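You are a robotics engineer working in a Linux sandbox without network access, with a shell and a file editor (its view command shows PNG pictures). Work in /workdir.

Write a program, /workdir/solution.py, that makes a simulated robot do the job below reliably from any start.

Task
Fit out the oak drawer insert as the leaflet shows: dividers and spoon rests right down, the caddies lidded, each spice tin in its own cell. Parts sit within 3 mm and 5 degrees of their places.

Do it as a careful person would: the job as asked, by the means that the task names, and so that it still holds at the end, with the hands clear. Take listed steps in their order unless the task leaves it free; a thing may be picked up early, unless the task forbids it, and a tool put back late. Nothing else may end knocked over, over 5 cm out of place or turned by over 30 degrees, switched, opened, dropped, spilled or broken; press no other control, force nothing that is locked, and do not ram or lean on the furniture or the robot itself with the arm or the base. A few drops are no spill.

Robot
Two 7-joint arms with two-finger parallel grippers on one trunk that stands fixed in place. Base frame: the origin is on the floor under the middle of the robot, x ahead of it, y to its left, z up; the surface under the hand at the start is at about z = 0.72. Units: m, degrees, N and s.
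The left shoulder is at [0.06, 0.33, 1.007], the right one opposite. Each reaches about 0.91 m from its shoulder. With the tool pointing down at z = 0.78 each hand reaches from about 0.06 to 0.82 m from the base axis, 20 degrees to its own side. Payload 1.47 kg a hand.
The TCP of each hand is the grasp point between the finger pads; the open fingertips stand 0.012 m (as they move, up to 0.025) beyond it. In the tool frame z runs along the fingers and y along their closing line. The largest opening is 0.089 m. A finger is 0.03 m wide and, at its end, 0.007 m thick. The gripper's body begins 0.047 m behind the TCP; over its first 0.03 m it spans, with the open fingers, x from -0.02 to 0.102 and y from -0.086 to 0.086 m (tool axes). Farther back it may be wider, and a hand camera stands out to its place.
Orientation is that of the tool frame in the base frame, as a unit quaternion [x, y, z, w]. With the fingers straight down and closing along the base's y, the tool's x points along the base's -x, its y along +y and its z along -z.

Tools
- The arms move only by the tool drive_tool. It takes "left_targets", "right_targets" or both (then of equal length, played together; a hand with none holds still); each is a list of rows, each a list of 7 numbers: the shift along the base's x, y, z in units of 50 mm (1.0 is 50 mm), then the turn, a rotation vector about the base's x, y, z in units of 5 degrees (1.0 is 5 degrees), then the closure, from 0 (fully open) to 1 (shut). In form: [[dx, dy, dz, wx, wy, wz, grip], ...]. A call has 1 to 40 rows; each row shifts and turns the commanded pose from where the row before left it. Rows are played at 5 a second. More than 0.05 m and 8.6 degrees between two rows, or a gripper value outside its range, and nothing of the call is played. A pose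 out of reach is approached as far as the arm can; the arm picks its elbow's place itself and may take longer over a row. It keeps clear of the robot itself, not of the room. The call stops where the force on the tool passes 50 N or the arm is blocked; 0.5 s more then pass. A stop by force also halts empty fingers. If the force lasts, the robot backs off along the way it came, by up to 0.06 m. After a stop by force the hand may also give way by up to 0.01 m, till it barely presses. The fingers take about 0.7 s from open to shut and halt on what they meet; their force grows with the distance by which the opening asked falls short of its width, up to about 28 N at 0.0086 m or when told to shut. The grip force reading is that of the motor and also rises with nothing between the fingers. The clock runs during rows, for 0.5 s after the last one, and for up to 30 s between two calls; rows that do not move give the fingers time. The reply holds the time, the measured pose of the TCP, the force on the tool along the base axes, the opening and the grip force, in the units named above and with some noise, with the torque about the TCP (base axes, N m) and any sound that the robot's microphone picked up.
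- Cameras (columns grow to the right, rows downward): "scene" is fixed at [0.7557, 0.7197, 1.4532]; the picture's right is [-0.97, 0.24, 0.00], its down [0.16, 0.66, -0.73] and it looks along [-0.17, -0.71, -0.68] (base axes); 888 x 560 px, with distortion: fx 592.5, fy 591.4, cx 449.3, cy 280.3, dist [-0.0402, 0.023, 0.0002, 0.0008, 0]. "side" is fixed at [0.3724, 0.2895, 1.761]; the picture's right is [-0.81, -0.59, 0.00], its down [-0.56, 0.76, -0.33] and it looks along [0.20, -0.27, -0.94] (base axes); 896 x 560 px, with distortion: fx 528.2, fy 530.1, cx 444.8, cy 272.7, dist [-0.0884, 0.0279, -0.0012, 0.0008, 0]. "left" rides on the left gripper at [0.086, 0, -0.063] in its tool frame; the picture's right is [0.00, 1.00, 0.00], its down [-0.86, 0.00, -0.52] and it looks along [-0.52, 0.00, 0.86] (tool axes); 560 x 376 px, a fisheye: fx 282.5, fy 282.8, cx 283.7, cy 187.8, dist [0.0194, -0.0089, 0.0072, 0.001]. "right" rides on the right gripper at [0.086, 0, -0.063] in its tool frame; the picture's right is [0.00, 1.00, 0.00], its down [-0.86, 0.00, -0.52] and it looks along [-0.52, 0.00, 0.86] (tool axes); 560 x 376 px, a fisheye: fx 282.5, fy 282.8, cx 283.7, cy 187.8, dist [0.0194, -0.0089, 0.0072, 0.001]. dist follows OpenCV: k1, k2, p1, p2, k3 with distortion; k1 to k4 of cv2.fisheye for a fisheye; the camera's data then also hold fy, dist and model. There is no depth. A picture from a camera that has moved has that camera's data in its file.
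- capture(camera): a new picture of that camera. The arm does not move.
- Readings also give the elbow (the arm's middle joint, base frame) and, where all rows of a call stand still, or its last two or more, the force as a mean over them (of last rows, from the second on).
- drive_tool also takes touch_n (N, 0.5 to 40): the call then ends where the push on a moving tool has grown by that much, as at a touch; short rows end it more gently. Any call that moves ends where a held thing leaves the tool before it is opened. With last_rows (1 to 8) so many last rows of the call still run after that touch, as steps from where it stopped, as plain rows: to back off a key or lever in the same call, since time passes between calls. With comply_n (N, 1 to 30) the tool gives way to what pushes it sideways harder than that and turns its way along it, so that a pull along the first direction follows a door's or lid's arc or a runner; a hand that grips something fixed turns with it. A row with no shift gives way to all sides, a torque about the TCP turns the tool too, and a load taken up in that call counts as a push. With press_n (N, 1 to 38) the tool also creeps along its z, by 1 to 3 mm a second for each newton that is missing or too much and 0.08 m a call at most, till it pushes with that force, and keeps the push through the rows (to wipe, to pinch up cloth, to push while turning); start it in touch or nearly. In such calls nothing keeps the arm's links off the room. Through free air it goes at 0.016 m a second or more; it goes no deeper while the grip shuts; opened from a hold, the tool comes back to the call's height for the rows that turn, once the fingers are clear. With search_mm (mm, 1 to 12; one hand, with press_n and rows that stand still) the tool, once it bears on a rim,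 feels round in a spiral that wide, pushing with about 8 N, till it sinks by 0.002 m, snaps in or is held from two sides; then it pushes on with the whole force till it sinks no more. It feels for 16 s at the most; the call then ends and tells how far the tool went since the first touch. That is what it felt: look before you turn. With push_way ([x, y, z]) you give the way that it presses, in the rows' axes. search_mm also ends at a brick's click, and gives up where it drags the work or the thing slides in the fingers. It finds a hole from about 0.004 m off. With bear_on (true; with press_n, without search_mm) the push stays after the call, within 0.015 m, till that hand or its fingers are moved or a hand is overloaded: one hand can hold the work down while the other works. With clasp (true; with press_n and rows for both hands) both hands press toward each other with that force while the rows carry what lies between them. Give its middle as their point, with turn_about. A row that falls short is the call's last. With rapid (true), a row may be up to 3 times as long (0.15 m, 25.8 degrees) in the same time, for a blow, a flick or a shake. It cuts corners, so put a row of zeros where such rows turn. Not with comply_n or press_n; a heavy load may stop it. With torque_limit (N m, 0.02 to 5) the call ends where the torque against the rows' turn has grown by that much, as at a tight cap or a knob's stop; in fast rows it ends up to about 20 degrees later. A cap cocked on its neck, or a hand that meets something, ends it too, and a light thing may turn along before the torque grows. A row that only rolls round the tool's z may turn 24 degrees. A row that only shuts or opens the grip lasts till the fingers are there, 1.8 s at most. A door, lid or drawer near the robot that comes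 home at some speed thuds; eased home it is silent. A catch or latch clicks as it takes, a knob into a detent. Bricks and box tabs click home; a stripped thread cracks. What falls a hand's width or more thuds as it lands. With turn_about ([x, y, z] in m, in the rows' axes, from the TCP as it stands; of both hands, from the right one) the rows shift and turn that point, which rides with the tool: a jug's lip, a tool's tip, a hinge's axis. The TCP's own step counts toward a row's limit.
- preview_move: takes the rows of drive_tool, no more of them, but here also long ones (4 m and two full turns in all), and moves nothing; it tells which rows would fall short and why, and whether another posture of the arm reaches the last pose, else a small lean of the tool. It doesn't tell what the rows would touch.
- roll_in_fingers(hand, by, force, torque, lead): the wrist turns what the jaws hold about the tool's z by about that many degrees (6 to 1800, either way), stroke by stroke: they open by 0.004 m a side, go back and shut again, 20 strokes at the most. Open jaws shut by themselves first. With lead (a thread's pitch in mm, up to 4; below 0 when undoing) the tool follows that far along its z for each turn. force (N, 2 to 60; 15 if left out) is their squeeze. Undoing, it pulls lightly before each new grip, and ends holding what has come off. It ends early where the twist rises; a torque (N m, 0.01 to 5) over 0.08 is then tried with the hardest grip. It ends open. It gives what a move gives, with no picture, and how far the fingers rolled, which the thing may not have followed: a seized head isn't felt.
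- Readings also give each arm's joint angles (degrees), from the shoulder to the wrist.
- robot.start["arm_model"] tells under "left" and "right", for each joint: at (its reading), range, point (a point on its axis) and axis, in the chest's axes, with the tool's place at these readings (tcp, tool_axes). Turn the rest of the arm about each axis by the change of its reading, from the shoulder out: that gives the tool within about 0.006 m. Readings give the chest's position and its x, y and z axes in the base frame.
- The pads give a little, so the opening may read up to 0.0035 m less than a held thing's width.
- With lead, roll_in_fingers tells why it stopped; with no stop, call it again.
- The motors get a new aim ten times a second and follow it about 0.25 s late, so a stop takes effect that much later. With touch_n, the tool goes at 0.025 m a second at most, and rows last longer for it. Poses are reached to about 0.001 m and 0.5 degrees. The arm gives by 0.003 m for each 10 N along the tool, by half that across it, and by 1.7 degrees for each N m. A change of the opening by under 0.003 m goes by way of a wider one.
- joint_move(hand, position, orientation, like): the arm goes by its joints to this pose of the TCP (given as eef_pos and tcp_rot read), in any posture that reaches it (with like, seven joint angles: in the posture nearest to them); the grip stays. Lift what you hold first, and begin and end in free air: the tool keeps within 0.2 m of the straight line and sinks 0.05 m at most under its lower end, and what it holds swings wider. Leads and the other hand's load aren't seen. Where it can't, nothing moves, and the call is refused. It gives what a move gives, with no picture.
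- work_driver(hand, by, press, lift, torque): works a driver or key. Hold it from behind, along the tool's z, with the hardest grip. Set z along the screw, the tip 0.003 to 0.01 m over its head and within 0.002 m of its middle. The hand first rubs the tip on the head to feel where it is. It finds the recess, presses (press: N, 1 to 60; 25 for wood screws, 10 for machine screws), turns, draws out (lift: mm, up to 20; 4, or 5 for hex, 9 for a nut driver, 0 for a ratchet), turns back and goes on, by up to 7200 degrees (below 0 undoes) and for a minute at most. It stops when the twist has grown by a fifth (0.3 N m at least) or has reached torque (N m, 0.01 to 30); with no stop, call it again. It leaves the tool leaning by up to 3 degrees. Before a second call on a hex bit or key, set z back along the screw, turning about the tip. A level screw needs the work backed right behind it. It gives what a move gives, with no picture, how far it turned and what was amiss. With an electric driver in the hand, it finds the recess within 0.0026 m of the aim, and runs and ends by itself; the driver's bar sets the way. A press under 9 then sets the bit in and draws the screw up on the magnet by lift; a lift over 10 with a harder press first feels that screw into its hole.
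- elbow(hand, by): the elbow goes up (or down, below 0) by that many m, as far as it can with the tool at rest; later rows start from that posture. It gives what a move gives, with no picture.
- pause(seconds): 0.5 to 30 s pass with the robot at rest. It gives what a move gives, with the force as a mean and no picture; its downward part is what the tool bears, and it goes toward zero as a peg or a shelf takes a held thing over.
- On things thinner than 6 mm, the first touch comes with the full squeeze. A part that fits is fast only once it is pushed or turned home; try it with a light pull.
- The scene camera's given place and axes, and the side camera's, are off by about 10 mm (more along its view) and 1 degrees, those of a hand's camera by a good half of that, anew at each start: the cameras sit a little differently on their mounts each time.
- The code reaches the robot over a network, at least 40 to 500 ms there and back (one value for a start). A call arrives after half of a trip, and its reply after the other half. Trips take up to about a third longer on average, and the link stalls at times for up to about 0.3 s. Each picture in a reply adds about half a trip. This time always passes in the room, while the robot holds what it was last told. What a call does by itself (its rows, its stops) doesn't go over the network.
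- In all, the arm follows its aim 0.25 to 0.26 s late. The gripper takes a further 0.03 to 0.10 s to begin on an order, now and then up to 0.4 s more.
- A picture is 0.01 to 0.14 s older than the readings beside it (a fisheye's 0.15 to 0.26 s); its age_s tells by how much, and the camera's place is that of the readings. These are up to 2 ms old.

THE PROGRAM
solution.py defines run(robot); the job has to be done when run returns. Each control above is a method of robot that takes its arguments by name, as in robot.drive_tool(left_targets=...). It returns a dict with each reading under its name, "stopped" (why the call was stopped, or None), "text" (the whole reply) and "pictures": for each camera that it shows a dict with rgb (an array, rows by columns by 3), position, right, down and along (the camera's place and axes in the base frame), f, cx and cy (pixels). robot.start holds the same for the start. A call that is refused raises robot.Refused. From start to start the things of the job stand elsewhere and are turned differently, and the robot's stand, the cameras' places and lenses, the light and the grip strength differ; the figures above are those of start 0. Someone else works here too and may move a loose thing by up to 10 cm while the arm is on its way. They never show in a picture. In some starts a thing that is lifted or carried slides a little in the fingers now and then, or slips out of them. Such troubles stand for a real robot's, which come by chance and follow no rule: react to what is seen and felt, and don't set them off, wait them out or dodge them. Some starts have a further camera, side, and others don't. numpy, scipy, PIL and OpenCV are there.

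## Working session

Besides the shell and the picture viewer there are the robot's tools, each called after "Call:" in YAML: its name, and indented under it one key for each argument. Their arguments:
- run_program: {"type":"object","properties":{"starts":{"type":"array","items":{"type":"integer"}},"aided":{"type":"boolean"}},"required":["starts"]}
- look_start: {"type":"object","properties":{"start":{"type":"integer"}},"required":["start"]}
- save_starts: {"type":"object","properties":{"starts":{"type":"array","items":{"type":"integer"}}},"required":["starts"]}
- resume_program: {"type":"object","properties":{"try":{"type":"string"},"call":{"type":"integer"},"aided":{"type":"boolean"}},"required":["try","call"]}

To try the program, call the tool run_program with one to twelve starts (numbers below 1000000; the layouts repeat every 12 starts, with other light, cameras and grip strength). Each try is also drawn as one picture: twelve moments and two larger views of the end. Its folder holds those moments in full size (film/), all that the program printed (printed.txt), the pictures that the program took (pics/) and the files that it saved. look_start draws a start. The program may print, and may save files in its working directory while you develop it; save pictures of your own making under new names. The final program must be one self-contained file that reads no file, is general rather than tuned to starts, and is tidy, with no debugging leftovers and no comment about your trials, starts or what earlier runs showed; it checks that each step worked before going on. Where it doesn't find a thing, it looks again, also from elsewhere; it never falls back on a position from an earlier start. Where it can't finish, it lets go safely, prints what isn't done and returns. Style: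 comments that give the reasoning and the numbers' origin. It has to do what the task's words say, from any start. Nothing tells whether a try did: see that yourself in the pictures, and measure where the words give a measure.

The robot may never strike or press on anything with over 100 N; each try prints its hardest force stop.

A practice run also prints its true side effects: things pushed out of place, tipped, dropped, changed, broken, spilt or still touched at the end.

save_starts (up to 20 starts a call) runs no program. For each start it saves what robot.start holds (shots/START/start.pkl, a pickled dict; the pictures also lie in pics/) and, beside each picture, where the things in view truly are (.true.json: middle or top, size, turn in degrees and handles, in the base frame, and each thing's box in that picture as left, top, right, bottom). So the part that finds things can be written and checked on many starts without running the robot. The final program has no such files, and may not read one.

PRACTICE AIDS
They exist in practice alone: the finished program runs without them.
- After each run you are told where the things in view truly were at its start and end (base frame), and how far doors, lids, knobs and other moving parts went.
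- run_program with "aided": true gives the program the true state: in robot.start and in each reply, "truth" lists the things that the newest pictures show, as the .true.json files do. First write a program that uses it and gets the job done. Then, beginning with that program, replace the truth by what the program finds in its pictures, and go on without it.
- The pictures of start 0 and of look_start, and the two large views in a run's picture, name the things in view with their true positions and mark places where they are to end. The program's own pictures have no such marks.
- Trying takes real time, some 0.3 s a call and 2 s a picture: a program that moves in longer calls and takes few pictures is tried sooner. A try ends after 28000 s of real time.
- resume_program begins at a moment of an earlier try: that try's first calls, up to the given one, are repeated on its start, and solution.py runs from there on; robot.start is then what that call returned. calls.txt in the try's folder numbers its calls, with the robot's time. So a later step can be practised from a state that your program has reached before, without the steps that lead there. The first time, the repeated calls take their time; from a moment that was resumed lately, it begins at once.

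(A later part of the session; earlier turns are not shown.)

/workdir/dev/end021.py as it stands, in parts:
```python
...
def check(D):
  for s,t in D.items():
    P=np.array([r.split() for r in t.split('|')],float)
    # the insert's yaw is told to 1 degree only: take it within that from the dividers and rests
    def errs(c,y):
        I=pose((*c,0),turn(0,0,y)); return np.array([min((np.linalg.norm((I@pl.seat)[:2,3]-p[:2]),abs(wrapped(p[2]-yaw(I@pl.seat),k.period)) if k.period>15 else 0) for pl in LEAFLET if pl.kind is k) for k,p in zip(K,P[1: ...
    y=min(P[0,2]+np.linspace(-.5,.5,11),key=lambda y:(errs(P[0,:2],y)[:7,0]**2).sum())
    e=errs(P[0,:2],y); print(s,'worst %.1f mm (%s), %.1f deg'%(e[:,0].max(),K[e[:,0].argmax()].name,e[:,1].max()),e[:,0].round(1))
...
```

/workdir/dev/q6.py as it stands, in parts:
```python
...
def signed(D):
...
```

Call:
run_program:
  starts: [127,128,129,130,131,132,133,134,135,136,137,138]
  aided: false

```text
start 127: the program ran to its end; ended at 1105 s after 697 calls; force stops 0; side effects: none; picture: runs/024_start127/film.png
truly, at the start (base frame, m): oak drawer insert middle [0.581, 0.005, 0.748], turned -98.0 degrees; long divider middle [0.75, -0.01, 0.747], turned -90.0 degrees; cross divider middle [0.615, 0.29, 0.747], turned 0.0 degrees; long divider middle [0.792, -0.01, 0.747], turned -90.0 degrees; cross divider middle [0.615, 0.246, 0.747], turned 0.0 degrees; spoon rest middle [0.434, 0.364, 0.745], turned -28.0 degrees; spoon rest middle [0.558, 0.356, 0.745], turned 37.0 degrees; spoon rest middle [0.806, 0.361, 0.745], turned 1.0 degrees; pepper tin middle [0.426, -0.352, 0.751], turned -67.0 degrees; paprika tin middle [0.619, -0.284, 0.751], turned -89.0 degrees; thyme tin middle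 [0.509, -0.395, 0.751], turned -98.0 degrees; curry tin middle [0.478, -0.26, 0.751], turned -100.0 degrees; walnut caddy middle [0.696, -0.282, 0.749], turned -95.0 degrees; caddy lid middle [0.777, -0.256, 0.733], turned -96.0 degrees; walnut caddy middle [0.674, -0.416, 0.749], turned -92.0 degrees; caddy lid middle [0.758, -0.412, 0.733], turned -82.0 degrees
truly, at the end (base frame, m): oak drawer insert middle [0.581, 0.005, 0.748], turned -98.0 degrees; long divider middle [0.547, 0.01, 0.754], turned -98.0 degrees; cross divider middle [0.574, -0.05, 0.754], turned -8.0 degrees; long divider middle [0.615, 0.0, 0.754], turned -98.0 degrees; cross divider middle [0.564, -0.118, 0.754], turned -8.0 degrees; spoon rest middle [0.662, 0.089, 0.751], turned -8.0 degrees; spoon rest middle [0.595, 0.099, 0.751], turned -8.0 degrees; spoon rest middle [0.527, 0.108, 0.751], turned -8.0 degrees; pepper tin middle [0.569, -0.084, 0.763], turned -71.0 degrees; paprika tin middle [0.56, -0.152, 0.763], turned -88.0 degrees; thyme tin middle [0.5, -0.075, 0.763], turned -104.0 degrees; curry tin middle [0.49, -0.142, 0.763], turned -100.0 degrees; walnut caddy middle [0.637, -0.094, 0.761], turned -98.0 degrees; caddy lid middle [0.637, -0.094, 0.797], turned -98.0 degrees; walnut caddy middle [0.627, -0.162, 0.761], turned -98.0 degrees; caddy lid middle [0.626, -0.162, 0.797], turned -98.0 degrees
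All parts are in their places.

start 128: the program ran to its end; ended at 1116 s after 689 calls; force stops 0; side effects: none; picture: runs/024_start128/film.png
truly, at the start (base frame, m): oak drawer insert middle [0.6, -0.01, 0.748], turned -95.0 degrees; long divider middle [0.75, -0.01, 0.747], turned -90.0 degrees; cross divider middle [0.615, 0.29, 0.747], turned 0.0 degrees; long divider middle [0.792, -0.01, 0.747], turned -90.0 degrees; cross divider middle [0.615, 0.246, 0.747], turned 0.0 degrees; spoon rest middle [0.546, 0.353, 0.745], turned 28.0 degrees; spoon rest middle [0.628, 0.368, 0.745], turned -1.0 degrees; spoon rest middle [0.625, 0.426, 0.745], turned -32.0 degrees; pepper tin middle [0.424, -0.337, 0.751], turned -71.0 degrees; paprika tin middle [0.606, -0.265, 0.751], turned -84.0 degrees; thyme tin middle [0.516, -0.371, 0.751], turned -64.0 degrees; curry tin middle [0.513, -0.285, 0.751], turned -87.0 degrees; walnut caddy middle [0.685, -0.265, 0.749], turned -87.0 degrees; caddy lid middle [0.783, -0.275, 0.733], turned -83.0 degrees; walnut caddy middle [0.61, -0.405, 0.749], turned -62.0 degrees; caddy lid middle [0.762, -0.414, 0.733], turned -91.0 degrees
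truly, at the end (base frame, m): oak drawer insert middle [0.6, -0.01, 0.748], turned -95.0 degrees; long divider middle [0.565, -0.007, 0.754], turned -95.0 degrees; cross divider middle [0.595, -0.064, 0.754], turned -5.0 degrees; long divider middle [0.634, -0.013, 0.754], turned -95.0 degrees; cross divider middle [0.588, -0.133, 0.754], turned -5.0 degrees; spoon rest middle [0.678, 0.079, 0.751], turned -5.0 degrees; spoon rest middle [0.608, 0.085, 0.751], turned -5.0 degrees; spoon rest middle [0.539, 0.09, 0.751], turned -5.0 degrees; pepper tin middle [0.591, -0.099, 0.763], turned -75.0 degrees; paprika tin middle [0.585, -0.167, 0.763], turned -84.0 degrees; thyme tin middle [0.523, -0.092, 0.763], turned -114.0 degrees; curry tin middle [0.516, -0.161, 0.763], turned -82.0 degrees; walnut caddy middle [0.66, -0.105, 0.761], turned -95.0 degrees; caddy lid middle [0.661, -0.105, 0.797], turned -94.0 degrees; walnut caddy middle [0.654, -0.173, 0.761], turned -5.0 degrees; caddy lid middle [0.655, -0.173, 0.797], turned -95.0 degrees
Mishap: the thyme tin has left the fingers
All parts are in their places.

start 129: the program ran to its end; ended at 1387 s after 693 calls; force stops 0; side effects: none; picture: runs/024_start129/film.png
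truly, at the start (base frame, m): oak drawer insert middle [0.549, -0.022, 0.748], turned -94.0 degrees; long divider middle [0.75, -0.01, 0.747], turned -90.0 degrees; cross divider middle [0.615, 0.29, 0.747], turned 0.0 degrees; long divider middle [0.792, -0.01, 0.747], turned -90.0 degrees; cross divider middle [0.615, 0.246, 0.747], turned 0.0 degrees; spoon rest middle [0.424, 0.354, 0.745], turned 37.0 degrees; spoon rest middle [0.573, 0.392, 0.745], turned 9.0 degrees; spoon rest middle [0.726, 0.394, 0.745], turned -18.0 degrees; pepper tin middle [0.508, -0.41, 0.751], turned -79.0 degrees; paprika tin middle [0.596, -0.281, 0.751], turned -99.0 degrees; thyme tin middle [0.606, -0.406, 0.751], turned -89.0 degrees; curry tin middle [0.425, -0.282, 0.751], turned -111.0 degrees; walnut caddy middle [0.705, -0.288, 0.749], turned -82.0 degrees; caddy lid middle [0.791, -0.286, 0.733], turned -95.0 degrees; walnut caddy middle [0.687, -0.397, 0.749], turned -79.0 degrees; caddy lid middle [0.781, -0.37, 0.733], turned -87.0 degrees
truly, at the end (base frame, m): oak drawer insert middle [0.549, -0.022, 0.748], turned -94.0 degrees; long divider middle [0.515, -0.019, 0.754], turned -94.0 degrees; cross divider middle [0.546, -0.077, 0.754], turned -4.0 degrees; long divider middle [0.584, -0.024, 0.754], turned -94.0 degrees; cross divider middle [0.542, -0.146, 0.754], turned -3.0 degrees; spoon rest middle [0.623, 0.068, 0.751], turned -3.0 degrees; spoon rest middle [0.556, 0.072, 0.751], turned -4.0 degrees; spoon rest middle [0.487, 0.077, 0.751], turned -4.0 degrees; pepper tin middle [0.543, -0.111, 0.763], turned -85.0 degrees; paprika tin middle [0.539, -0.18, 0.763], turned -99.0 degrees; thyme tin middle [0.474, -0.107, 0.763], turned -84.0 degrees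; curry tin middle [0.471, -0.176, 0.763], turned -113.0 degrees; walnut caddy middle [0.613, -0.117, 0.761], turned -93.0 degrees; caddy lid middle [0.612, -0.117, 0.797], turned -93.0 degrees; walnut caddy middle [0.608, -0.185, 0.761], turned -3.0 degrees; caddy lid middle [0.609, -0.185, 0.797], turned -93.0 degrees
All parts are in their places.

start 130: the program ran to its end; ended at 1565 s after 917 calls; force stops 0; side effects: none; picture: runs/024_start130/film.png
truly, at the start (base frame, m): oak drawer insert middle [0.546, -0.017, 0.748], turned -94.0 degrees; long divider middle [0.75, -0.01, 0.747], turned -90.0 degrees; cross divider middle [0.615, 0.29, 0.747], turned 0.0 degrees; long divider middle [0.792, -0.01, 0.747], turned -90.0 degrees; cross divider middle [0.615, 0.246, 0.747], turned 0.0 degrees; spoon rest middle [0.451, 0.379, 0.745], turned -38.0 degrees; spoon rest middle [0.575, 0.404, 0.745], turned -2.0 degrees; spoon rest middle [0.791, 0.232, 0.745], turned 36.0 degrees; pepper tin middle [0.492, -0.374, 0.751], turned -93.0 degrees; paprika tin middle [0.616, -0.284, 0.751], turned -88.0 degrees; thyme tin middle [0.602, -0.379, 0.751], turned -120.0 degrees; curry tin middle [0.446, -0.271, 0.751], turned -88.0 degrees; walnut caddy middle [0.702, -0.292, 0.749], turned -94.0 degrees; caddy lid middle [0.781, -0.287, 0.733], turned -88.0 degrees; walnut caddy middle [0.695, -0.373, 0.749], turned -90.0 degrees; caddy lid middle [0.781, -0.393, 0.733], turned -105.0 degrees
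truly, at the end (base frame, m): oak drawer insert middle [0.547, -0.017, 0.748], turned -94.0 degrees; long divider middle [0.512, -0.014, 0.754], turned -94.0 degrees; cross divider middle [0.543, -0.071, 0.754], turned -4.0 degrees; long divider middle [0.581, -0.019, 0.754], turned -94.0 degrees; cross divider middle [0.538, -0.14, 0.754], turned -4.0 degrees; spoon rest middle [0.621, 0.074, 0.751], turned -4.0 degrees; spoon rest middle [0.553, 0.078, 0.751], turned -4.0 degrees; spoon rest middle [0.485, 0.082, 0.751], turned -4.0 degrees; pepper tin middle [0.541, -0.107, 0.763], turned -90.0 degrees; paprika tin middle [0.537, -0.174, 0.763], turned 75.0 degrees; thyme tin middle [0.473, -0.101, 0.763], turned -113.0 degrees; curry tin middle [0.468, -0.17, 0.763], turned -88.0 degrees; walnut caddy middle [0.61, -0.11, 0.761], turned -94.0 degrees; caddy lid middle [0.61, -0.11, 0.797], turned -94.0 degrees; walnut caddy middle [0.605, -0.18, 0.761], turned -94.0 degrees; caddy lid middle [0.605, -0.18, 0.797], turned -94.0 degrees
Mishap: the spoon rest doesn't go down
Mishap: the paprika tin has left the fingers
Mishap: the paprika tin has left the fingers
Mishap: the curry tin isn't where it was
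All parts are in their places.

start 131: the program ran to its end; ended at 1164 s after 667 calls; force stops 0; side effects: none; picture: runs/024_start131/film.png
truly, at the start (base frame, m): oak drawer insert middle [0.571, -0.001, 0.748], turned -81.0 degrees; long divider middle [0.75, -0.01, 0.747], turned -90.0 degrees; cross divider middle [0.615, 0.29, 0.747], turned 0.0 degrees; long divider middle [0.792, -0.01, 0.747], turned -90.0 degrees; cross divider middle [0.615, 0.246, 0.747], turned 0.0 degrees; spoon rest middle [0.454, 0.272, 0.745], turned 33.0 degrees; spoon rest middle [0.625, 0.372, 0.745], turned 17.0 degrees; spoon rest middle [0.757, 0.39, 0.745], turned -22.0 degrees; pepper tin middle [0.402, -0.307, 0.751], turned -93.0 degrees; paprika tin middle [0.611, -0.292, 0.751], turned -102.0 degrees; thyme tin middle [0.524, -0.373, 0.751], turned -117.0 degrees; curry tin middle [0.5, -0.28, 0.751], turned -77.0 degrees; walnut caddy middle [0.696, -0.294, 0.749], turned -90.0 degrees; caddy lid middle [0.787, -0.28, 0.733], turned -87.0 degrees; walnut caddy middle [0.635, -0.401, 0.749], turned -88.0 degrees; caddy lid middle [0.75, -0.399, 0.733], turned -91.0 degrees
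truly, at the end (base frame, m): oak drawer insert middle [0.571, -0.001, 0.748], turned -81.0 degrees; long divider middle [0.537, -0.006, 0.754], turned -81.0 degrees; cross divider middle [0.581, -0.055, 0.754], turned 9.0 degrees; long divider middle [0.606, 0.005, 0.754], turned -81.0 degrees; cross divider middle [0.592, -0.123, 0.754], turned 9.0 degrees; spoon rest middle [0.625, 0.103, 0.751], turned 9.0 degrees; spoon rest middle [0.556, 0.092, 0.751], turned 9.0 degrees; spoon rest middle [0.488, 0.081, 0.751], turned 9.0 degrees; pepper tin middle [0.585, -0.09, 0.763], turned -98.0 degrees; paprika tin middle [0.597, -0.158, 0.763], turned -96.0 degrees; thyme tin middle [0.518, -0.101, 0.763], turned -111.0 degrees; curry tin middle [0.529, -0.169, 0.763], turned -68.0 degrees; walnut caddy middle [0.654, -0.079, 0.761], turned -81.0 degrees; caddy lid middle [0.654, -0.079, 0.797], turned -81.0 degrees; walnut caddy middle [0.665, -0.146, 0.761], turned -81.0 degrees; caddy lid middle [0.665, -0.146, 0.797], turned -81.0 degrees
Mishap: the caddy isn't where it was
All parts are in their places.

start 132: the program ran to its end; ended at 1071 s after 671 calls; force stops 0; side effects: none; picture: runs/024_start132/film.png
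truly, at the start (base frame, m): oak drawer insert middle [0.571, -0.001, 0.748], turned -104.0 degrees; long divider middle [0.75, -0.01, 0.747], turned -90.0 degrees; cross divider middle [0.615, 0.29, 0.747], turned 0.0 degrees; long divider middle [0.792, -0.01, 0.747], turned -90.0 degrees; cross divider middle [0.615, 0.246, 0.747], turned 0.0 degrees; spoon rest middle [0.5, 0.394, 0.745], turned 17.0 degrees; spoon rest middle [0.578, 0.396, 0.745], turned -3.0 degrees; spoon rest middle [0.81, 0.336, 0.745], turned 7.0 degrees; pepper tin middle [0.427, -0.318, 0.751], turned -61.0 degrees; paprika tin middle [0.607, -0.272, 0.751], turned -94.0 degrees; thyme tin middle [0.54, -0.347, 0.751], turned -89.0 degrees; curry tin middle [0.52, -0.273, 0.751], turned -92.0 degrees; walnut caddy middle [0.694, -0.278, 0.749], turned -85.0 degrees; caddy lid middle [0.773, -0.291, 0.733], turned -92.0 degrees; walnut caddy middle [0.633, -0.378, 0.749], turned -102.0 degrees; caddy lid middle [0.738, -0.397, 0.733], turned -102.0 degrees
truly, at the end (base frame, m): oak drawer insert middle [0.572, -0.002, 0.748], turned -104.0 degrees; long divider middle [0.538, 0.006, 0.754], turned -104.0 degrees; cross divider middle [0.559, -0.055, 0.754], turned -14.0 degrees; long divider middle [0.605, -0.01, 0.754], turned -104.0 degrees; cross divider middle [0.542, -0.122, 0.754], turned -14.0 degrees; spoon rest middle [0.661, 0.073, 0.751], turned -13.0 degrees; spoon rest middle [0.595, 0.089, 0.751], turned -14.0 degrees; spoon rest middle [0.528, 0.107, 0.751], turned -14.0 degrees; pepper tin middle [0.551, -0.088, 0.763], turned -68.0 degrees; paprika tin middle [0.534, -0.155, 0.763], turned -90.0 degrees; thyme tin middle [0.483, -0.072, 0.763], turned -85.0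 degrees; curry tin middle [0.466, -0.139, 0.763], turned -94.0 degrees; walnut caddy middle [0.617, -0.105, 0.761], turned -104.0 degrees; caddy lid middle [0.617, -0.105, 0.797], turned -104.0 degrees; walnut caddy middle [0.601, -0.172, 0.761], turned -104.0 degrees; caddy lid middle [0.601, -0.172, 0.797], turned -104.0 degrees
All parts are in their places.

start 133: the program ran to its end; ended at 1252 s after 663 calls; force stops 0; side effects: none; picture: runs/024_start133/film.png
truly, at the start (base frame, m): oak drawer insert middle [0.565, 0.016, 0.748], turned -97.0 degrees; long divider middle [0.75, -0.01, 0.747], turned -90.0 degrees; cross divider middle [0.615, 0.29, 0.747], turned 0.0 degrees; long divider middle [0.792, -0.01, 0.747], turned -90.0 degrees; cross divider middle [0.615, 0.246, 0.747], turned 0.0 degrees; spoon rest middle [0.54, 0.407, 0.745], turned 39.0 degrees; spoon rest middle [0.501, 0.335, 0.745], turned -16.0 degrees; spoon rest middle [0.677, 0.386, 0.745], turned 36.0 degrees; pepper tin middle [0.432, -0.271, 0.751], turned -56.0 degrees; paprika tin middle [0.609, -0.254, 0.751], turned -102.0 degrees; thyme tin middle [0.469, -0.382, 0.751], turned -92.0 degrees; curry tin middle [0.518, -0.293, 0.751], turned -95.0 degrees; walnut caddy middle [0.688, -0.25, 0.749], turned -88.0 degrees; caddy lid middle [0.794, -0.286, 0.733], turned -93.0 degrees; walnut caddy middle [0.697, -0.35, 0.749], turned -101.0 degrees; caddy lid middle [0.728, -0.439, 0.733], turned -101.0 degrees
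truly, at the end (base frame, m): oak drawer insert middle [0.565, 0.016, 0.748], turned -97.0 degrees; long divider middle [0.53, 0.02, 0.754], turned -97.0 degrees; cross divider middle [0.558, -0.039, 0.754], turned -7.0 degrees; long divider middle [0.599, 0.012, 0.754], turned -97.0 degrees; cross divider middle [0.551, -0.107, 0.754], turned -6.0 degrees; spoon rest middle [0.575, 0.11, 0.751], turned -6.0 degrees; spoon rest middle [0.643, 0.102, 0.751], turned -6.0 degrees; spoon rest middle [0.506, 0.118, 0.751], turned -6.0 degrees; pepper tin middle [0.555, -0.073, 0.763], turned -54.0 degrees; paprika tin middle [0.546, -0.142, 0.763], turned -94.0 degrees; thyme tin middle [0.486, -0.065, 0.763], turned -88.0 degrees; curry tin middle [0.478, -0.133, 0.763], turned -94.0 degrees; walnut caddy middle [0.623, -0.081, 0.761], turned -97.0 degrees; caddy lid middle [0.623, -0.082, 0.797], turned -97.0 degrees; walnut caddy middle [0.615, -0.15, 0.761], turned -97.0 degrees; caddy lid middle [0.615, -0.15, 0.797], turned -97.0 degrees
Mishap: the cross divider has left the fingers
All parts are in their places.

start 134: the program ran to its end; ended at 1225 s after 748 calls; force stops 0; side effects: none; picture: runs/024_start134/film.png
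truly, at the start (base frame, m): oak drawer insert middle [0.551, 0.01, 0.748], turned -100.0 degrees; long divider middle [0.75, -0.01, 0.747], turned -90.0 degrees; cross divider middle [0.615, 0.29, 0.747], turned 0.0 degrees; long divider middle [0.792, -0.01, 0.747], turned -90.0 degrees; cross divider middle [0.615, 0.246, 0.747], turned 0.0 degrees; spoon rest middle [0.457, 0.275, 0.745], turned -10.0 degrees; spoon rest middle [0.527, 0.333, 0.745], turned 19.0 degrees; spoon rest middle [0.609, 0.372, 0.745], turned -23.0 degrees; pepper tin middle [0.418, -0.333, 0.751], turned -53.0 degrees; paprika tin middle [0.613, -0.262, 0.751], turned -96.0 degrees; thyme tin middle [0.579, -0.389, 0.751], turned -116.0 degrees; curry tin middle [0.534, -0.269, 0.751], turned -97.0 degrees; walnut caddy middle [0.689, -0.278, 0.749], turned -91.0 degrees; caddy lid middle [0.781, -0.264, 0.733], turned -95.0 degrees; walnut caddy middle [0.674, -0.359, 0.749], turned -106.0 degrees; caddy lid middle [0.686, -0.457, 0.733], turned -122.0 degrees
truly, at the end (base frame, m): oak drawer insert middle [0.551, 0.009, 0.748], turned -100.0 degrees; long divider middle [0.518, 0.015, 0.754], turned -100.0 degrees; cross divider middle [0.542, -0.045, 0.754], turned -10.0 degrees; long divider middle [0.585, 0.004, 0.754], turned -100.0 degrees; cross divider middle [0.531, -0.113, 0.754], turned -10.0 degrees; spoon rest middle [0.635, 0.091, 0.751], turned -10.0 degrees; spoon rest middle [0.567, 0.102, 0.751], turned -10.0 degrees; spoon rest middle [0.498, 0.114, 0.751], turned -10.0 degrees; pepper tin middle [0.537, -0.078, 0.763], turned -50.0 degrees; paprika tin middle [0.524, -0.146, 0.763], turned -102.0 degrees; thyme tin middle [0.468, -0.067, 0.763], turned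 -118.0 degrees; curry tin middle [0.456, -0.135, 0.763], turned -96.0 degrees; walnut caddy middle [0.605, -0.091, 0.761], turned -99.0 degrees; caddy lid middle [0.604, -0.09, 0.797], turned -99.0 degrees; walnut caddy middle [0.592, -0.157, 0.761], turned -100.0 degrees; caddy lid middle [0.592, -0.157, 0.797], turned -100.0 degrees
Mishap: the spoon rest has left the fingers
All parts are in their places.

start 135: the program ran to its end; ended at 1097 s after 646 calls; force stops 0; side effects: none; picture: runs/024_start135/film.png
truly, at the start (base frame, m): oak drawer insert middle [0.577, -0.003, 0.748], turned -85.0 degrees; long divider middle [0.75, -0.01, 0.747], turned -90.0 degrees; cross divider middle [0.615, 0.29, 0.747], turned 0.0 degrees; long divider middle [0.792, -0.01, 0.747], turned -90.0 degrees; cross divider middle [0.615, 0.246, 0.747], turned 0.0 degrees; spoon rest middle [0.506, 0.365, 0.745], turned -27.0 degrees; spoon rest middle [0.605, 0.367, 0.745], turned -24.0 degrees; spoon rest middle [0.768, 0.377, 0.745], turned -11.0 degrees; pepper tin middle [0.429, -0.313, 0.751], turned -128.0 degrees; paprika tin middle [0.608, -0.29, 0.751], turned -107.0 degrees; thyme tin middle [0.547, -0.387, 0.751], turned -54.0 degrees; curry tin middle [0.523, -0.275, 0.751], turned -90.0 degrees; walnut caddy middle [0.693, -0.291, 0.749], turned -91.0 degrees; caddy lid middle [0.776, -0.257, 0.733], turned -103.0 degrees; walnut caddy middle [0.648, -0.377, 0.749], turned -74.0 degrees; caddy lid middle [0.743, -0.401, 0.733], turned -74.0 degrees
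truly, at the end (base frame, m): oak drawer insert middle [0.577, -0.003, 0.748], turned -85.0 degrees; long divider middle [0.543, -0.006, 0.754], turned -85.0 degrees; cross divider middle [0.582, -0.059, 0.754], turned 5.0 degrees; long divider middle [0.611, 0.0, 0.754], turned -85.0 degrees; cross divider middle [0.588, -0.127, 0.754], turned 5.0 degrees; spoon rest middle [0.638, 0.096, 0.751], turned 5.0 degrees; spoon rest middle [0.57, 0.09, 0.751], turned 5.0 degrees; spoon rest middle [0.501, 0.085, 0.751], turned 5.0 degrees; pepper tin middle [0.586, -0.093, 0.763], turned -135.0 degrees; paprika tin middle [0.591, -0.162, 0.763], turned -105.0 degrees; thyme tin middle [0.516, -0.098, 0.763], turned -54.0 degrees; curry tin middle [0.523, -0.167, 0.763], turned -91.0 degrees; walnut caddy middle [0.654, -0.087, 0.761], turned -85.0 degrees; caddy lid middle [0.654, -0.087, 0.797], turned -85.0 degrees; walnut caddy middle [0.659, -0.155, 0.761], turned -85.0 degrees; caddy lid middle [0.659, -0.156, 0.797], turned -85.0 degrees
All parts are in their places.

start 136: the program ran to its end; ended at 1224 s after 733 calls; force stops 0; side effects: none; picture: runs/024_start136/film.png
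truly, at the start (base frame, m): oak drawer insert middle [0.555, -0.005, 0.748], turned -104.0 degrees; long divider middle [0.75, -0.01, 0.747], turned -90.0 degrees; cross divider middle [0.615, 0.29, 0.747], turned 0.0 degrees; long divider middle [0.792, -0.01, 0.747], turned -90.0 degrees; cross divider middle [0.615, 0.246, 0.747], turned 0.0 degrees; spoon rest middle [0.5, 0.367, 0.745], turned -26.0 degrees; spoon rest middle [0.598, 0.361, 0.745], turned 18.0 degrees; spoon rest middle [0.72, 0.334, 0.745], turned -29.0 degrees; pepper tin middle [0.403, -0.326, 0.751], turned -91.0 degrees; paprika tin middle [0.594, -0.292, 0.751], turned -94.0 degrees; thyme tin middle [0.508, -0.387, 0.751], turned -83.0 degrees; curry tin middle [0.51, -0.294, 0.751], turned -83.0 degrees; walnut caddy middle [0.674, -0.293, 0.749], turned -93.0 degrees; caddy lid middle [0.773, -0.258, 0.733], turned -94.0 degrees; walnut caddy middle [0.63, -0.4, 0.749], turned -86.0 degrees; caddy lid middle [0.777, -0.36, 0.733], turned -121.0 degrees
truly, at the end (base frame, m): oak drawer insert middle [0.555, -0.005, 0.748], turned -104.0 degrees; long divider middle [0.521, 0.003, 0.754], turned -104.0 degrees; cross divider middle [0.541, -0.059, 0.754], turned -14.0 degrees; long divider middle [0.588, -0.014, 0.754], turned -104.0 degrees; cross divider middle [0.524, -0.125, 0.754], turned -14.0 degrees; spoon rest middle [0.645, 0.069, 0.751], turned -14.0 degrees; spoon rest middle [0.578, 0.087, 0.751], turned -14.0 degrees; spoon rest middle [0.512, 0.103, 0.751], turned -14.0 degrees; pepper tin middle [0.532, -0.092, 0.763], turned -96.0 degrees; paprika tin middle [0.515, -0.158, 0.763], turned -88.0 degrees; thyme tin middle [0.465, -0.075, 0.763], turned -84.0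 degrees; curry tin middle [0.448, -0.142, 0.763], turned 54.0 degrees; walnut caddy middle [0.599, -0.109, 0.761], turned -105.0 degrees; caddy lid middle [0.599, -0.109, 0.797], turned -105.0 degrees; walnut caddy middle [0.581, -0.176, 0.761], turned -14.0 degrees; caddy lid middle [0.582, -0.177, 0.797], turned -104.0 degrees
Mishap: the curry tin has left the fingers
All parts are in their places.

start 137: the program ran to its end; ended at 1046 s after 666 calls; force stops 0; side effects: none; picture: runs/024_start137/film.png
truly, at the start (base frame, m): oak drawer insert middle [0.548, 0.003, 0.748], turned -97.0 degrees; long divider middle [0.75, -0.01, 0.747], turned -90.0 degrees; cross divider middle [0.615, 0.29, 0.747], turned 0.0 degrees; long divider middle [0.792, -0.01, 0.747], turned -90.0 degrees; cross divider middle [0.615, 0.246, 0.747], turned 0.0 degrees; spoon rest middle [0.506, 0.391, 0.745], turned -11.0 degrees; spoon rest middle [0.634, 0.396, 0.745], turned -12.0 degrees; spoon rest middle [0.771, 0.315, 0.745], turned 21.0 degrees; pepper tin middle [0.387, -0.356, 0.751], turned -83.0 degrees; paprika tin middle [0.603, -0.264, 0.751], turned -81.0 degrees; thyme tin middle [0.542, -0.398, 0.751], turned -61.0 degrees; curry tin middle [0.476, -0.269, 0.751], turned -93.0 degrees; walnut caddy middle [0.692, -0.282, 0.749], turned -109.0 degrees; caddy lid middle [0.776, -0.268, 0.733], turned -85.0 degrees; walnut caddy middle [0.668, -0.411, 0.749], turned -61.0 degrees; caddy lid middle [0.761, -0.392, 0.733], turned -81.0 degrees
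truly, at the end (base frame, m): oak drawer insert middle [0.548, 0.003, 0.748], turned -97.0 degrees; long divider middle [0.514, 0.007, 0.754], turned -97.0 degrees; cross divider middle [0.541, -0.052, 0.754], turned -7.0 degrees; long divider middle [0.582, -0.001, 0.754], turned -97.0 degrees; cross divider middle [0.532, -0.119, 0.754], turned -7.0 degrees; spoon rest middle [0.629, 0.087, 0.751], turned -7.0 degrees; spoon rest middle [0.56, 0.096, 0.751], turned -8.0 degrees; spoon rest middle [0.492, 0.105, 0.751], turned -7.0 degrees; pepper tin middle [0.536, -0.086, 0.763], turned -78.0 degrees; paprika tin middle [0.528, -0.153, 0.763], turned -82.0 degrees; thyme tin middle [0.468, -0.077, 0.763], turned -56.0 degrees; curry tin middle [0.458, -0.145, 0.763], turned -90.0 degrees; walnut caddy middle [0.606, -0.095, 0.761], turned -97.0 degrees; caddy lid middle [0.605, -0.095, 0.797], turned -97.0 degrees; walnut caddy middle [0.596, -0.163, 0.761], turned -8.0 degrees; caddy lid middle [0.597, -0.163, 0.797], turned -98.0 degrees
All parts are in their places.

start 138: the program ran to its end; ended at 1258 s after 631 calls; force stops 0; side effects: none; picture: runs/024_start138/film.png
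truly, at the start (base frame, m): oak drawer insert middle [0.591, 0.012, 0.748], turned -83.0 degrees; long divider middle [0.75, -0.01, 0.747], turned -90.0 degrees; cross divider middle [0.615, 0.29, 0.747], turned 0.0 degrees; long divider middle [0.792, -0.01, 0.747], turned -90.0 degrees; cross divider middle [0.615, 0.246, 0.747], turned 0.0 degrees; spoon rest middle [0.483, 0.337, 0.745], turned -31.0 degrees; spoon rest middle [0.56, 0.33, 0.745], turned 3.0 degrees; spoon rest middle [0.693, 0.416, 0.745], turned 14.0 degrees; pepper tin middle [0.432, -0.251, 0.751], turned -83.0 degrees; paprika tin middle [0.596, -0.277, 0.751], turned -90.0 degrees; thyme tin middle [0.594, -0.376, 0.751], turned -123.0 degrees; curry tin middle [0.522, -0.279, 0.751], turned -85.0 degrees; walnut caddy middle [0.696, -0.263, 0.749], turned -93.0 degrees; caddy lid middle [0.79, -0.261, 0.733], turned -82.0 degrees; walnut caddy middle [0.688, -0.357, 0.749], turned -92.0 degrees; caddy lid middle [0.777, -0.389, 0.733], turned -92.0 degrees
truly, at the end (base frame, m): oak drawer insert middle [0.591, 0.012, 0.748], turned -83.0 degrees; long divider middle [0.557, 0.008, 0.754], turned -83.0 degrees; cross divider middle [0.598, -0.043, 0.754], turned 7.0 degrees; long divider middle [0.626, 0.016, 0.754], turned -83.0 degrees; cross divider middle [0.607, -0.11, 0.754], turned 7.0 degrees; spoon rest middle [0.649, 0.114, 0.751], turned 7.0 degrees; spoon rest middle [0.581, 0.106, 0.751], turned 7.0 degrees; spoon rest middle [0.511, 0.098, 0.751], turned 7.0 degrees; pepper tin middle [0.602, -0.077, 0.763], turned -78.0 degrees; paprika tin middle [0.61, -0.145, 0.763], turned -87.0 degrees; thyme tin middle [0.533, -0.084, 0.763], turned -128.0 degrees; curry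 tin middle [0.542, -0.154, 0.763], turned -84.0 degrees; walnut caddy middle [0.671, -0.068, 0.761], turned -83.0 degrees; caddy lid middle [0.671, -0.068, 0.797], turned -83.0 degrees; walnut caddy middle [0.679, -0.136, 0.761], turned -83.0 degrees; caddy lid middle [0.679, -0.136, 0.797], turned -83.0 degrees
All parts are in their places.
```

```bash
cd /workdir; ./keeppics 024; cp solution.py keep_024.py; cp -r src src_024; cd dev; cat q6.py; cat > end024.py <<'E'
from q6 import *
D={
127:"581 5 -98|547 10 -98|615 0 -98|574 -50 -8|564 -118 -8|662 89 -8|595 99 -8|527 108 -8|569 -84 0|560 -152 0|500 -75 0|490 -142 0|637 -94 -98|627 -162 -98|637 -94 -98|626 -162 -98",
128:"600 -10 -95|565 -7 -95|634 -13 -95|595 -64 -5|588 -133 -5|678 79 -5|608 85 -5|539 90 -5|591 -99 0|585 -167 0|523 -92 0|516 -161 0|660 -105 -95|654 -173 -5|661 -105 -94|655 -173 -95",
129:"549 -22 -94|515 -19 -94|584 -24 -94|546 -77 -4|542 -146 -3|623 68 -3|556 72 -4|487 77 -4|543 -111 0|539 -180 0|474 -107 0|471 -176 0|613 -117 -93|608 -185 -3|612 -117 -93|609 -185 -93",
130:"547 -17 -94|512 -14 -94|581 -19 -94|543 -71 -4|538 -140 -4|621 74 -4|553 78 -4|485 82 -4|541 -107 0|537 -174 0|473 -101 0|468 -170 0|610 -110 -94|605 -180 -94|610 -110 -94|605 -180 -94",
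131:"571 -1 -81|537 -6 -81|606 5 -81|581 -55 9|592 -123 9|625 103 9|556 92 9|488 81 9|585 -90 0|597 -158 0|518 -101 0|529 -169 0|654 -79 -81|665 -146 -81|654 -79 -81|665 -146 -81",
132:"572 -2 -104|538 6 -104|605 -10 -104|559 -55 -14|542 -122 -14|661 73 -13|595 89 -14|528 107 -14|551 -88 0|534 -155 0|483 -72 0|466 -139 0|617 -105 -104|601 -172 -104|617 -105 -104|601 -172 -104",
133:"565 16 -97|530 20 -97|599 12 -97|558 -39 -7|551 -107 -6|575 110 -6|643 102 -6|506 118 -6|555 -73 0|546 -142 0|486 -65 0|478 -133 0|623 -81 -97|615 -150 -97|623 -82 -97|615 -150 -97",
134:"551 9 -100|518 15 -100|585 4 -100|542 -45 -10|531 -113 -10|635 91 -10|567 102 -10|498 114 -10|537 -78 0|524 -146 0|468 -67 0|456 -135 0|605 -91 -99|592 -157 -100|604 -90 -99|592 -157 -100",
135:"577 -3 -85|543 -6 -85|611 0 -85|582 -59 5|588 -127 5|638 96 5|570 90 5|501 85 5|586 -93 0|591 -162 0|516 -98 0|523 -167 0|654 -87 -85|659 -155 -85|654 -87 -85|659 -156 -85",
136:"555 -5 -104|521 3 -104|588 -14 -104|541 -59 -14|524 -125 -14|645 69 -14|578 87 -14|512 103 -14|532 -92 0|515 -158 0|465 -75 0|448 -142 0|599 -109 -105|581 -176 -14|599 -109 -105|582 -177 -104",
137:"548 3 -97|514 7 -97|582 -1 -97|541 -52 -7|532 -119 -7|629 87 -7|560 96 -8|492 105 -7|536 -86 0|528 -153 0|468 -77 0|458 -145 0|606 -95 -97|596 -163 -8|605 -95 -97|597 -163 -98",
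138:"591 12 -83|557 8 -83|626 16 -83|598 -43 7|607 -110 7|649 114 7|581 106 7|511 98 7|602 -77 0|610 -145 0|533 -84 0|542 -154 0|671 -68 -83|679 -136 -83|671 -68 -83|679 -136 -83"}
if __name__=='__main__': check(D); signed(D)
E
python3 end024.py
```

```text
from end021 import *
def signed(D):
  A=[]
  for s,t in D.items():
    P=np.array([r.split() for r in t.split('|')],float)
    def errs(c,y):
        I=pose((*c,0),turn(0,0,y)); return np.array([min((apply(inverse(I),[*p[:2],0])[:2]-pl.seat[:2,3] for pl in LEAFLET if pl.kind is k),key=np.linalg.norm) for k,p in zip(K,P[1:])])
    c,y=min((((P[0,:2]+d),P[0,2]+dy) for dy in np.linspace(-.5,.5,11) for d in itertools.product(np.linspace(-.5,.5,5),repeat=2)),key=lambda a:(errs(*a)[:7]**2).sum())
    e=errs(c,y); A.append(e); print(s,'tins',e[7:11].round(1).tolist(),'cad',e[11:13].round(1).tolist(),'lid',e[13:].round(1).tolist())
  A=np.array(A); print('mean',A.mean(0).round(1).tolist()); print('sd',A.std(0).round(1).tolist())
if __name__=='__main__': signed(D)
127 worst 1.3 mm (paprika tin), 0.1 deg [0.2 0.2 0.9 0.5 0.7 1.  1.  0.7 1.3 1.1 0.4 0.7 0.4 0.7 1. ]
128 worst 1.5 mm (spoon rest), 1.1 deg [0.6 0.4 0.8 1.1 1.5 1.1 0.7 1.1 1.3 1.1 1.4 0.8 1.2 0.4 1.1]
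129 worst 1.5 mm (caddy), 0.6 deg [0.9 0.6 0.5 0.8 0.8 1.1 1.1 0.5 0.2 0.5 0.8 1.5 0.5 1.4 1.2]
130 worst 1.8 mm (spoon rest), 0.2 deg [0.9 0.5 0.9 1.1 1.8 0.9 0.7 0.7 1.3 1.1 0.7 0.9 0.4 0.9 0.4]
131 worst 1.2 mm (spoon rest), 0.3 deg [0.6 1.  1.1 1.  1.2 0.2 0.3 0.8 0.7 0.8 0.6 0.9 0.4 0.9 0.4]
132 worst 1.1 mm (pepper tin), 1.0 deg [0.6 0.6 0.5 0.3 0.8 0.5 0.8 1.1 0.9 0.4 0.7 0.6 0.6 0.6 0.6]
133 worst 1.3 mm (lid), 0.5 deg [0.7 0.3 0.9 0.2 0.7 1.2 1.2 0.2 1.2 0.3 0.8 0.5 0.9 1.3 0.9]
134 worst 1.9 mm (caddy), 0.5 deg [1.1 0.7 0.3 0.6 0.5 0.4 0.8 1.5 1.6 0.9 1.2 0.8 1.9 0.7 1.9]
135 worst 1.8 mm (pepper tin), 0.3 deg [0.4 0.4 1.3 0.9 0.6 1.2 0.6 1.8 1.4 0.5 1.8 1.  0.4 1.  0.7]
136 worst 1.5 mm (caddy), 0.6 deg [0.8 0.6 0.8 0.2 0.3 0.8 0.6 0.8 0.8 1.  1.  0.6 1.5 0.6 1.4]
137 worst 1.3 mm (paprika tin), 0.5 deg [0.5 0.5 0.5 1.  0.6 0.6 0.5 0.4 1.3 0.3 0.9 1.3 0.3 0.4 1.3]
138 worst 1.7 mm (cross divider), 0.2 deg [0.3 0.7 0.6 1.7 0.7 1.2 0.6 0.4 0.5 1.  0.9 1.1 1.4 1.1 1.4]
127 tins [[0.3, 0.4], [-0.1, 1.1], [1.2, -0.2], [-0.1, -0.6]] cad [[0.7, 0.1], [0.4, -0.2]] lid [[0.7, 0.1], [0.5, -1.2]]
128 tins [[0.4, -0.8], [-0.3, -0.7], [-0.5, -0.1], [-0.2, -1.0]] cad [[0.3, -0.5], [-0.5, -0.4]] lid [[0.2, 0.5], [-0.6, 0.6]]
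129 tins [[-0.0, -0.9], [0.1, -0.5], [0.3, -1.0], [0.4, 0.3]] cad [[1.6, 0.4], [0.8, -0.4]] lid [[1.6, -0.6], [0.7, 0.6]]
130 tins [[1.2, 0.5], [-0.7, 1.0], [-0.3, 1.3], [-0.1, 0.8]] cad [[-0.4, 0.6], [0.8, 0.2]] lid [[-0.4, 0.6], [0.8, 0.2]]
131 tins [[0.8, -1.1], [0.8, -0.2], [0.8, 0.0], [0.7, -0.1]] cad [[1.1, -0.2], [-0.0, -0.2]] lid [[1.1, -0.2], [-0.0, -0.2]]
132 tins [[-0.8, 0.7], [-0.7, 0.4], [0.1, -0.1], [0.3, -0.4]] cad [[-0.3, -0.1], [-0.4, 0.6]] lid [[-0.3, -0.1], [-0.4, 0.6]]
133 tins [[0.0, 0.6], [0.6, -0.5], [-0.1, 0.2], [-0.7, -0.1]] cad [[0.3, 0.1], [0.7, -0.0]] lid [[1.2, 0.2], [0.7, -0.0]]
134 tins [[-1.1, 0.3], [-0.9, -1.3], [-0.6, -0.5], [-0.5, -1.1]] cad [[0.5, 0.6], [-1.3, -1.4]] lid [[-0.3, -0.6], [-1.3, -1.4]]
135 tins [[0.4, 1.0], [0.6, 0.2], [-0.5, -0.2], [-0.1, 1.0]] cad [[0.1, 0.2], [-0.7, -0.5]] lid [[0.1, 0.2], [0.3, -0.5]]
136 tins [[0.2, -0.5], [-0.7, -0.5], [0.4, -0.6], [0.5, -0.4]] cad [[-0.0, -0.3], [0.4, -1.1]] lid [[-0.0, -0.3], [1.1, 0.1]]
137 tins [[0.1, -0.3], [-1.5, 0.5], [0.0, 0.1], [-0.3, -0.9]] cad [[-0.2, 1.3], [-0.4, 0.2]] lid [[-0.0, 0.3], [-0.6, 1.2]]
138 tins [[0.4, -0.3], [-0.2, -0.5], [-1.0, -0.6], [0.6, -0.1]] cad [[-0.3, 0.3], [-0.8, 0.1]] lid [[-0.3, 0.3], [-0.8, 0.1]]
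mean [[-0.0, -0.1], [-0.0, -0.1], [0.2, 0.1], [-0.2, 0.2], [-0.1, -0.1], [-0.0, 0.1], [-0.1, 0.1], [0.1, -0.0], [-0.2, -0.1], [-0.0, -0.2], [0.0, -0.2], [0.3, 0.2], [-0.1, -0.3], [0.3, 0.0], [0.0, 0.0]]
sd [[0.4, 0.3], [0.4, 0.3], [0.3, 0.3], [0.4, 0.4], [0.4, 0.6], [0.5, 0.5], [0.3, 0.6], [0.6, 0.7], [0.7, 0.7], [0.6, 0.5], [0.4, 0.7], [0.6, 0.5], [0.7, 0.5], [0.7, 0.4], [0.7, 0.7]]
```

View /workdir/runs/024_start130/film.png

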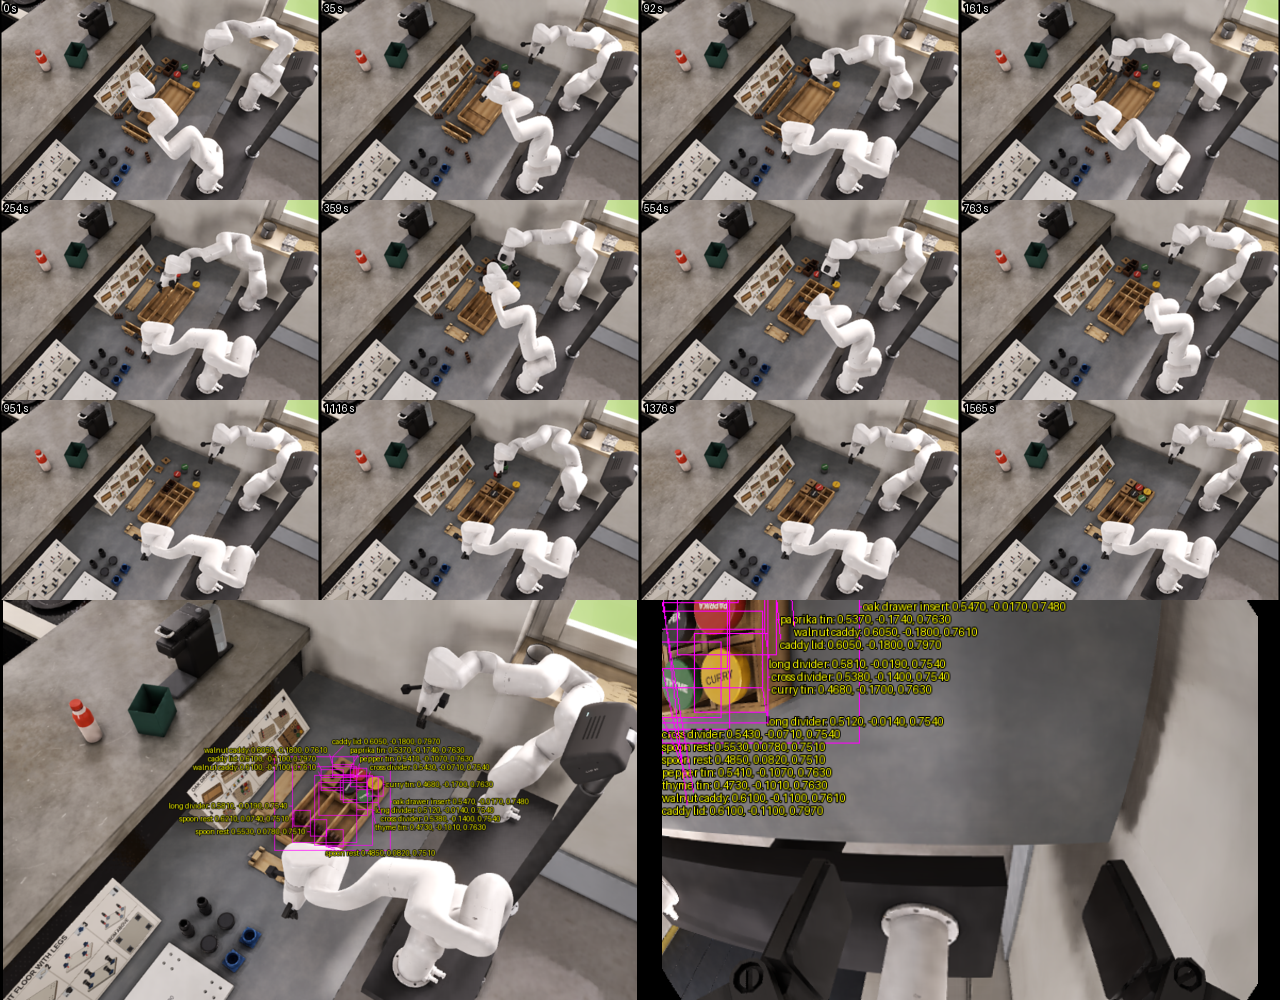

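```bash
cd /workdir/runs/024_start130; ls | head; ls pics | wc -l; head -5 calls.txt | cut -c1-300; cat printed.txt | head -20; awk '{print}' calls.txt | sed -n 235,480p | cut -c1-170 | grep -n -i 'capture\|touch\|stop' | head -120
```

```text
calls.txt
film
film.png
pics
printed.txt
solution.py
326
1 1.1 s elbow
2 5.0 s joint_move
3 6.4 s elbow
4 10.3 s joint_move
5 11.6 s drive_tool
Mishap: the spoon rest doesn't go down
Mishap: the paprika tin has left the fingers
Mishap: the paprika tin has left the fingers
Mishap: the curry tin isn't where it was
All parts are in their places.
3:237 379.3 s capture
9:243 390.3 s capture
13:247 396.1 s capture
17:251 400.2 s capture
21:255 405.5 s capture
26:260 415.5 s capture
31:265 426.1 s capture
40:274 441.5 s capture
43:277 446.5 s capture
53:287 466.9 s capture
60:294 478.9 s capture
69:303 494.1 s capture
72:306 499.6 s capture
82:316 519.1 s capture
88:322 529.7 s capture
96:330 544.5 s capture
99:333 549.2 s capture
104:338 554.5 s capture
107:341 558.2 s capture
112:346 562.6 s capture
115:349 564.8 s capture
120:354 569.4 s capture
123:357 571.6 s capture
128:362 577.2 s capture
131:365 579.4 s capture
136:370 584.7 s capture
139:373 586.9 s capture
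156:390 614.9 s capture
160:394 620.0 s capture
164:398 624.0 s capture
168:402 629.1 s capture
174:408 640.2 s capture
178:412 651.9 s capture
182:416 656.4 s capture
185:419 659.8 s capture
189:423 664.8 s capture
196:430 696.5 s capture
226:460 757.7 s capture
235:469 771.1 s capture
238:472 776.0 s capture
246:480 794.4 s capture
```

```bash
cd /workdir/runs/024_start130; ls pics | grep png | tr '\n' ' ' | cut -c1-2600; echo; sed -n 300,470p calls.txt | awk '{printf "%s:%s%s ",$1,$2,substr($4,1,1)}'; echo; cat /workdir/dev/mont3.py
```

```text
000_left.png 000_right.png 000_scene.png 000_side.png 011_left.png 015_left.png 018_left.png 022_left.png 025_left.png 029_left.png 033_left.png 037_left.png 043_right.png 046_right.png 050_right.png 054_right.png 057_right.png 061_right.png 064_right.png 067_right.png 071_right.png 075_right.png 080_right.png 086_right.png 092_right.png 099_left.png 104_left.png 109_left.png 114_left.png 119_left.png 126_left.png 128_right.png 138_left.png 140_right.png 151_left.png 153_right.png 161_left.png 163_right.png 174_left.png 176_right.png 187_left.png 189_right.png 199_right.png 202_right.png 205_right.png 208_right.png 215_left.png 221_left.png 230_left.png 233_right.png 242_left.png 249_left.png 258_left.png 262_right.png 272_left.png 278_right.png 282_right.png 287_right.png 291_right.png 296_left.png 302_left.png 311_left.png 315_right.png 325_left.png 333_left.png 342_left.png 346_right.png 356_left.png 363_left.png 371_left.png 374_right.png 380_left.png 383_right.png 388_left.png 391_right.png 396_left.png 399_right.png 404_left.png 407_right.png 413_left.png 416_right.png 434_right.png 438_right.png 442_right.png 446_right.png 452_left.png 457_left.png 461_left.png 464_left.png 468_left.png 476_right.png 507_left.png 517_left.png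 520_right.png 528_left.png 536_right.png 542_left.png 545_left.png 548_left.png 551_left.png 557_right.png 567_right.png 578_right.png 583_right.png 591_right.png 603_right.png 607_right.png 610_right.png 613_right.png 616_right.png 621_left.png 629_right.png 637_right.png 647_right.png 652_right.png 662_right.png 674_right.png 677_right.png 680_right.png 683_right.png 686_right.png 692_left.png 700_right.png 709_right.png 720_right.png 724_right.png 737_right.png 741_right.png 744_right.png 747_right.png 751_right.png 756_right.png 770_right.png 773_right.png 776_right.png 779_right.png 782_right.png 787_right.png 822_right.png 832_right.png 847_right.png 850_right.png 853_right.png 856_right.png 859_right.png 865_left.png 872_right.png 882_right.png 907_right.png 913_right.png 917_right.png 921_right.png 924_right.png 927_right.png 930_right.png 934_right.png 946_right.png 958_right.png 962_right.png 966_right.png 969_right.png 972_right.png 976_right.png 

300:489.1d 301:493.2d 302:494.0d 303:494.1c 304:498.7d 305:499.5d 306:499.6c 307:500.7d 308:502.9d 309:503.7d 310:510.9d 311:512.5d 312:514.2d 313:516.4d 314:518.2d 315:519.0d 316:519.1c 317:524.5d 318:525.3j 319:527.8d 320:528.8d 321:529.6d 322:529.7c 323:531.6d 324:533.3d 325:535.7d 326:537.3d 327:539.3d 328:543.5d 329:544.4d 330:544.5c 331:548.3d 332:549.1d 333:549.2c 334:551.0d 335:552.8d 336:553.6d 337:554.4d 338:554.5c 339:556.5d 340:558.0d 341:558.2c 342:559.2d 343:560.8d 344:561.6d 345:562.5d 346:562.6c 347:563.9d 348:564.7d 349:564.8c 350:565.9d 351:567.6d 352:568.5d 353:569.3d 354:569.4c 355:570.6d 356:571.4d 357:571.6c 358:572.9d 359:575.0d 360:576.2d 361:577.0d 362:577.2c 363:578.4d 364:579.2d 365:579.4c 366:580.6d 367:582.8d 368:583.8d 369:584.6d 370:584.7c 371:585.9d 372:586.7d 373:586.9c 374:588.0d 375:590.1d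 376:591.1d 377:592.2d 378:594.4d 379:597.6d 380:599.4d 381:601.0d 382:603.2d 383:605.0d 384:605.9d 385:608.4d 386:610.4j 387:611.3e 388:614.0d 389:614.8d 390:614.9c 391:615.9e 392:618.9d 393:619.7d 394:620.0c 395:620.9e 396:623.1d 397:624.0d 398:624.0c 399:625.2e 400:628.2d 401:629.0d 402:629.1c 403:630.4e 404:634.4d 405:635.3j 406:639.3d 407:640.1d 408:640.2c 409:649.2e 410:651.0d 411:651.8d 412:651.9c 413:652.9e 414:655.5d 415:656.3d 416:656.4c 417:658.9d 418:659.7d 419:659.8c 420:660.8e 421:663.9d 422:664.7d 423:664.8c 424:685.5e 425:688.3d 426:690.0j 427:693.7d 428:694.9d 429:696.4d 430:696.5c 431:698.3d 432:699.5d 433:700.3d 434:702.1d 435:703.8d 436:706.4d 437:708.2d 438:712.4d 439:714.4d 440:718.0d 441:719.4d 442:720.2d 443:723.9d 444:724.7d 445:726.3d 446:727.9d 447:730.9d 448:734.3d 449:735.2j 450:736.2d 451:740.0d 452:743.5d 453:746.0d 454:747.6d 455:750.0d 456:751.8d 457:755.8d 458:756.8d 459:757.6d 460:757.7c 461:759.5d 462:761.1d 463:763.3d 464:764.1d 465:765.7d 466:767.7d 467:770.2d 468:771.0d 469:771.1c 470:775.1d 
import sys,cv2,numpy as np
ims=[]
for a in sys.argv[1:]:
    run,n=a.split(':'); im=cv2.imread(f'/workdir/runs/{run}/pics/{n}.png'); cv2.putText(im,a,(5,20),0,.6,(0,255,255),2); ims.append(im)
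while len(ims)%3: ims.append(0*ims[0])
cv2.imwrite('/workdir/dev/mont.png',np.vstack([np.hstack(ims[i:i+3]) for i in range(0,len(ims),3)]))
```

```bash
cd /workdir/dev; R=024_start130; python3 mont3.py $R:325_left $R:333_left $R:342_left $R:346_right $R:356_left $R:363_left $R:371_left $R:374_right $R:383_right $R:391_right $R:399_right $R:416_right
```

```text
(no output)
```

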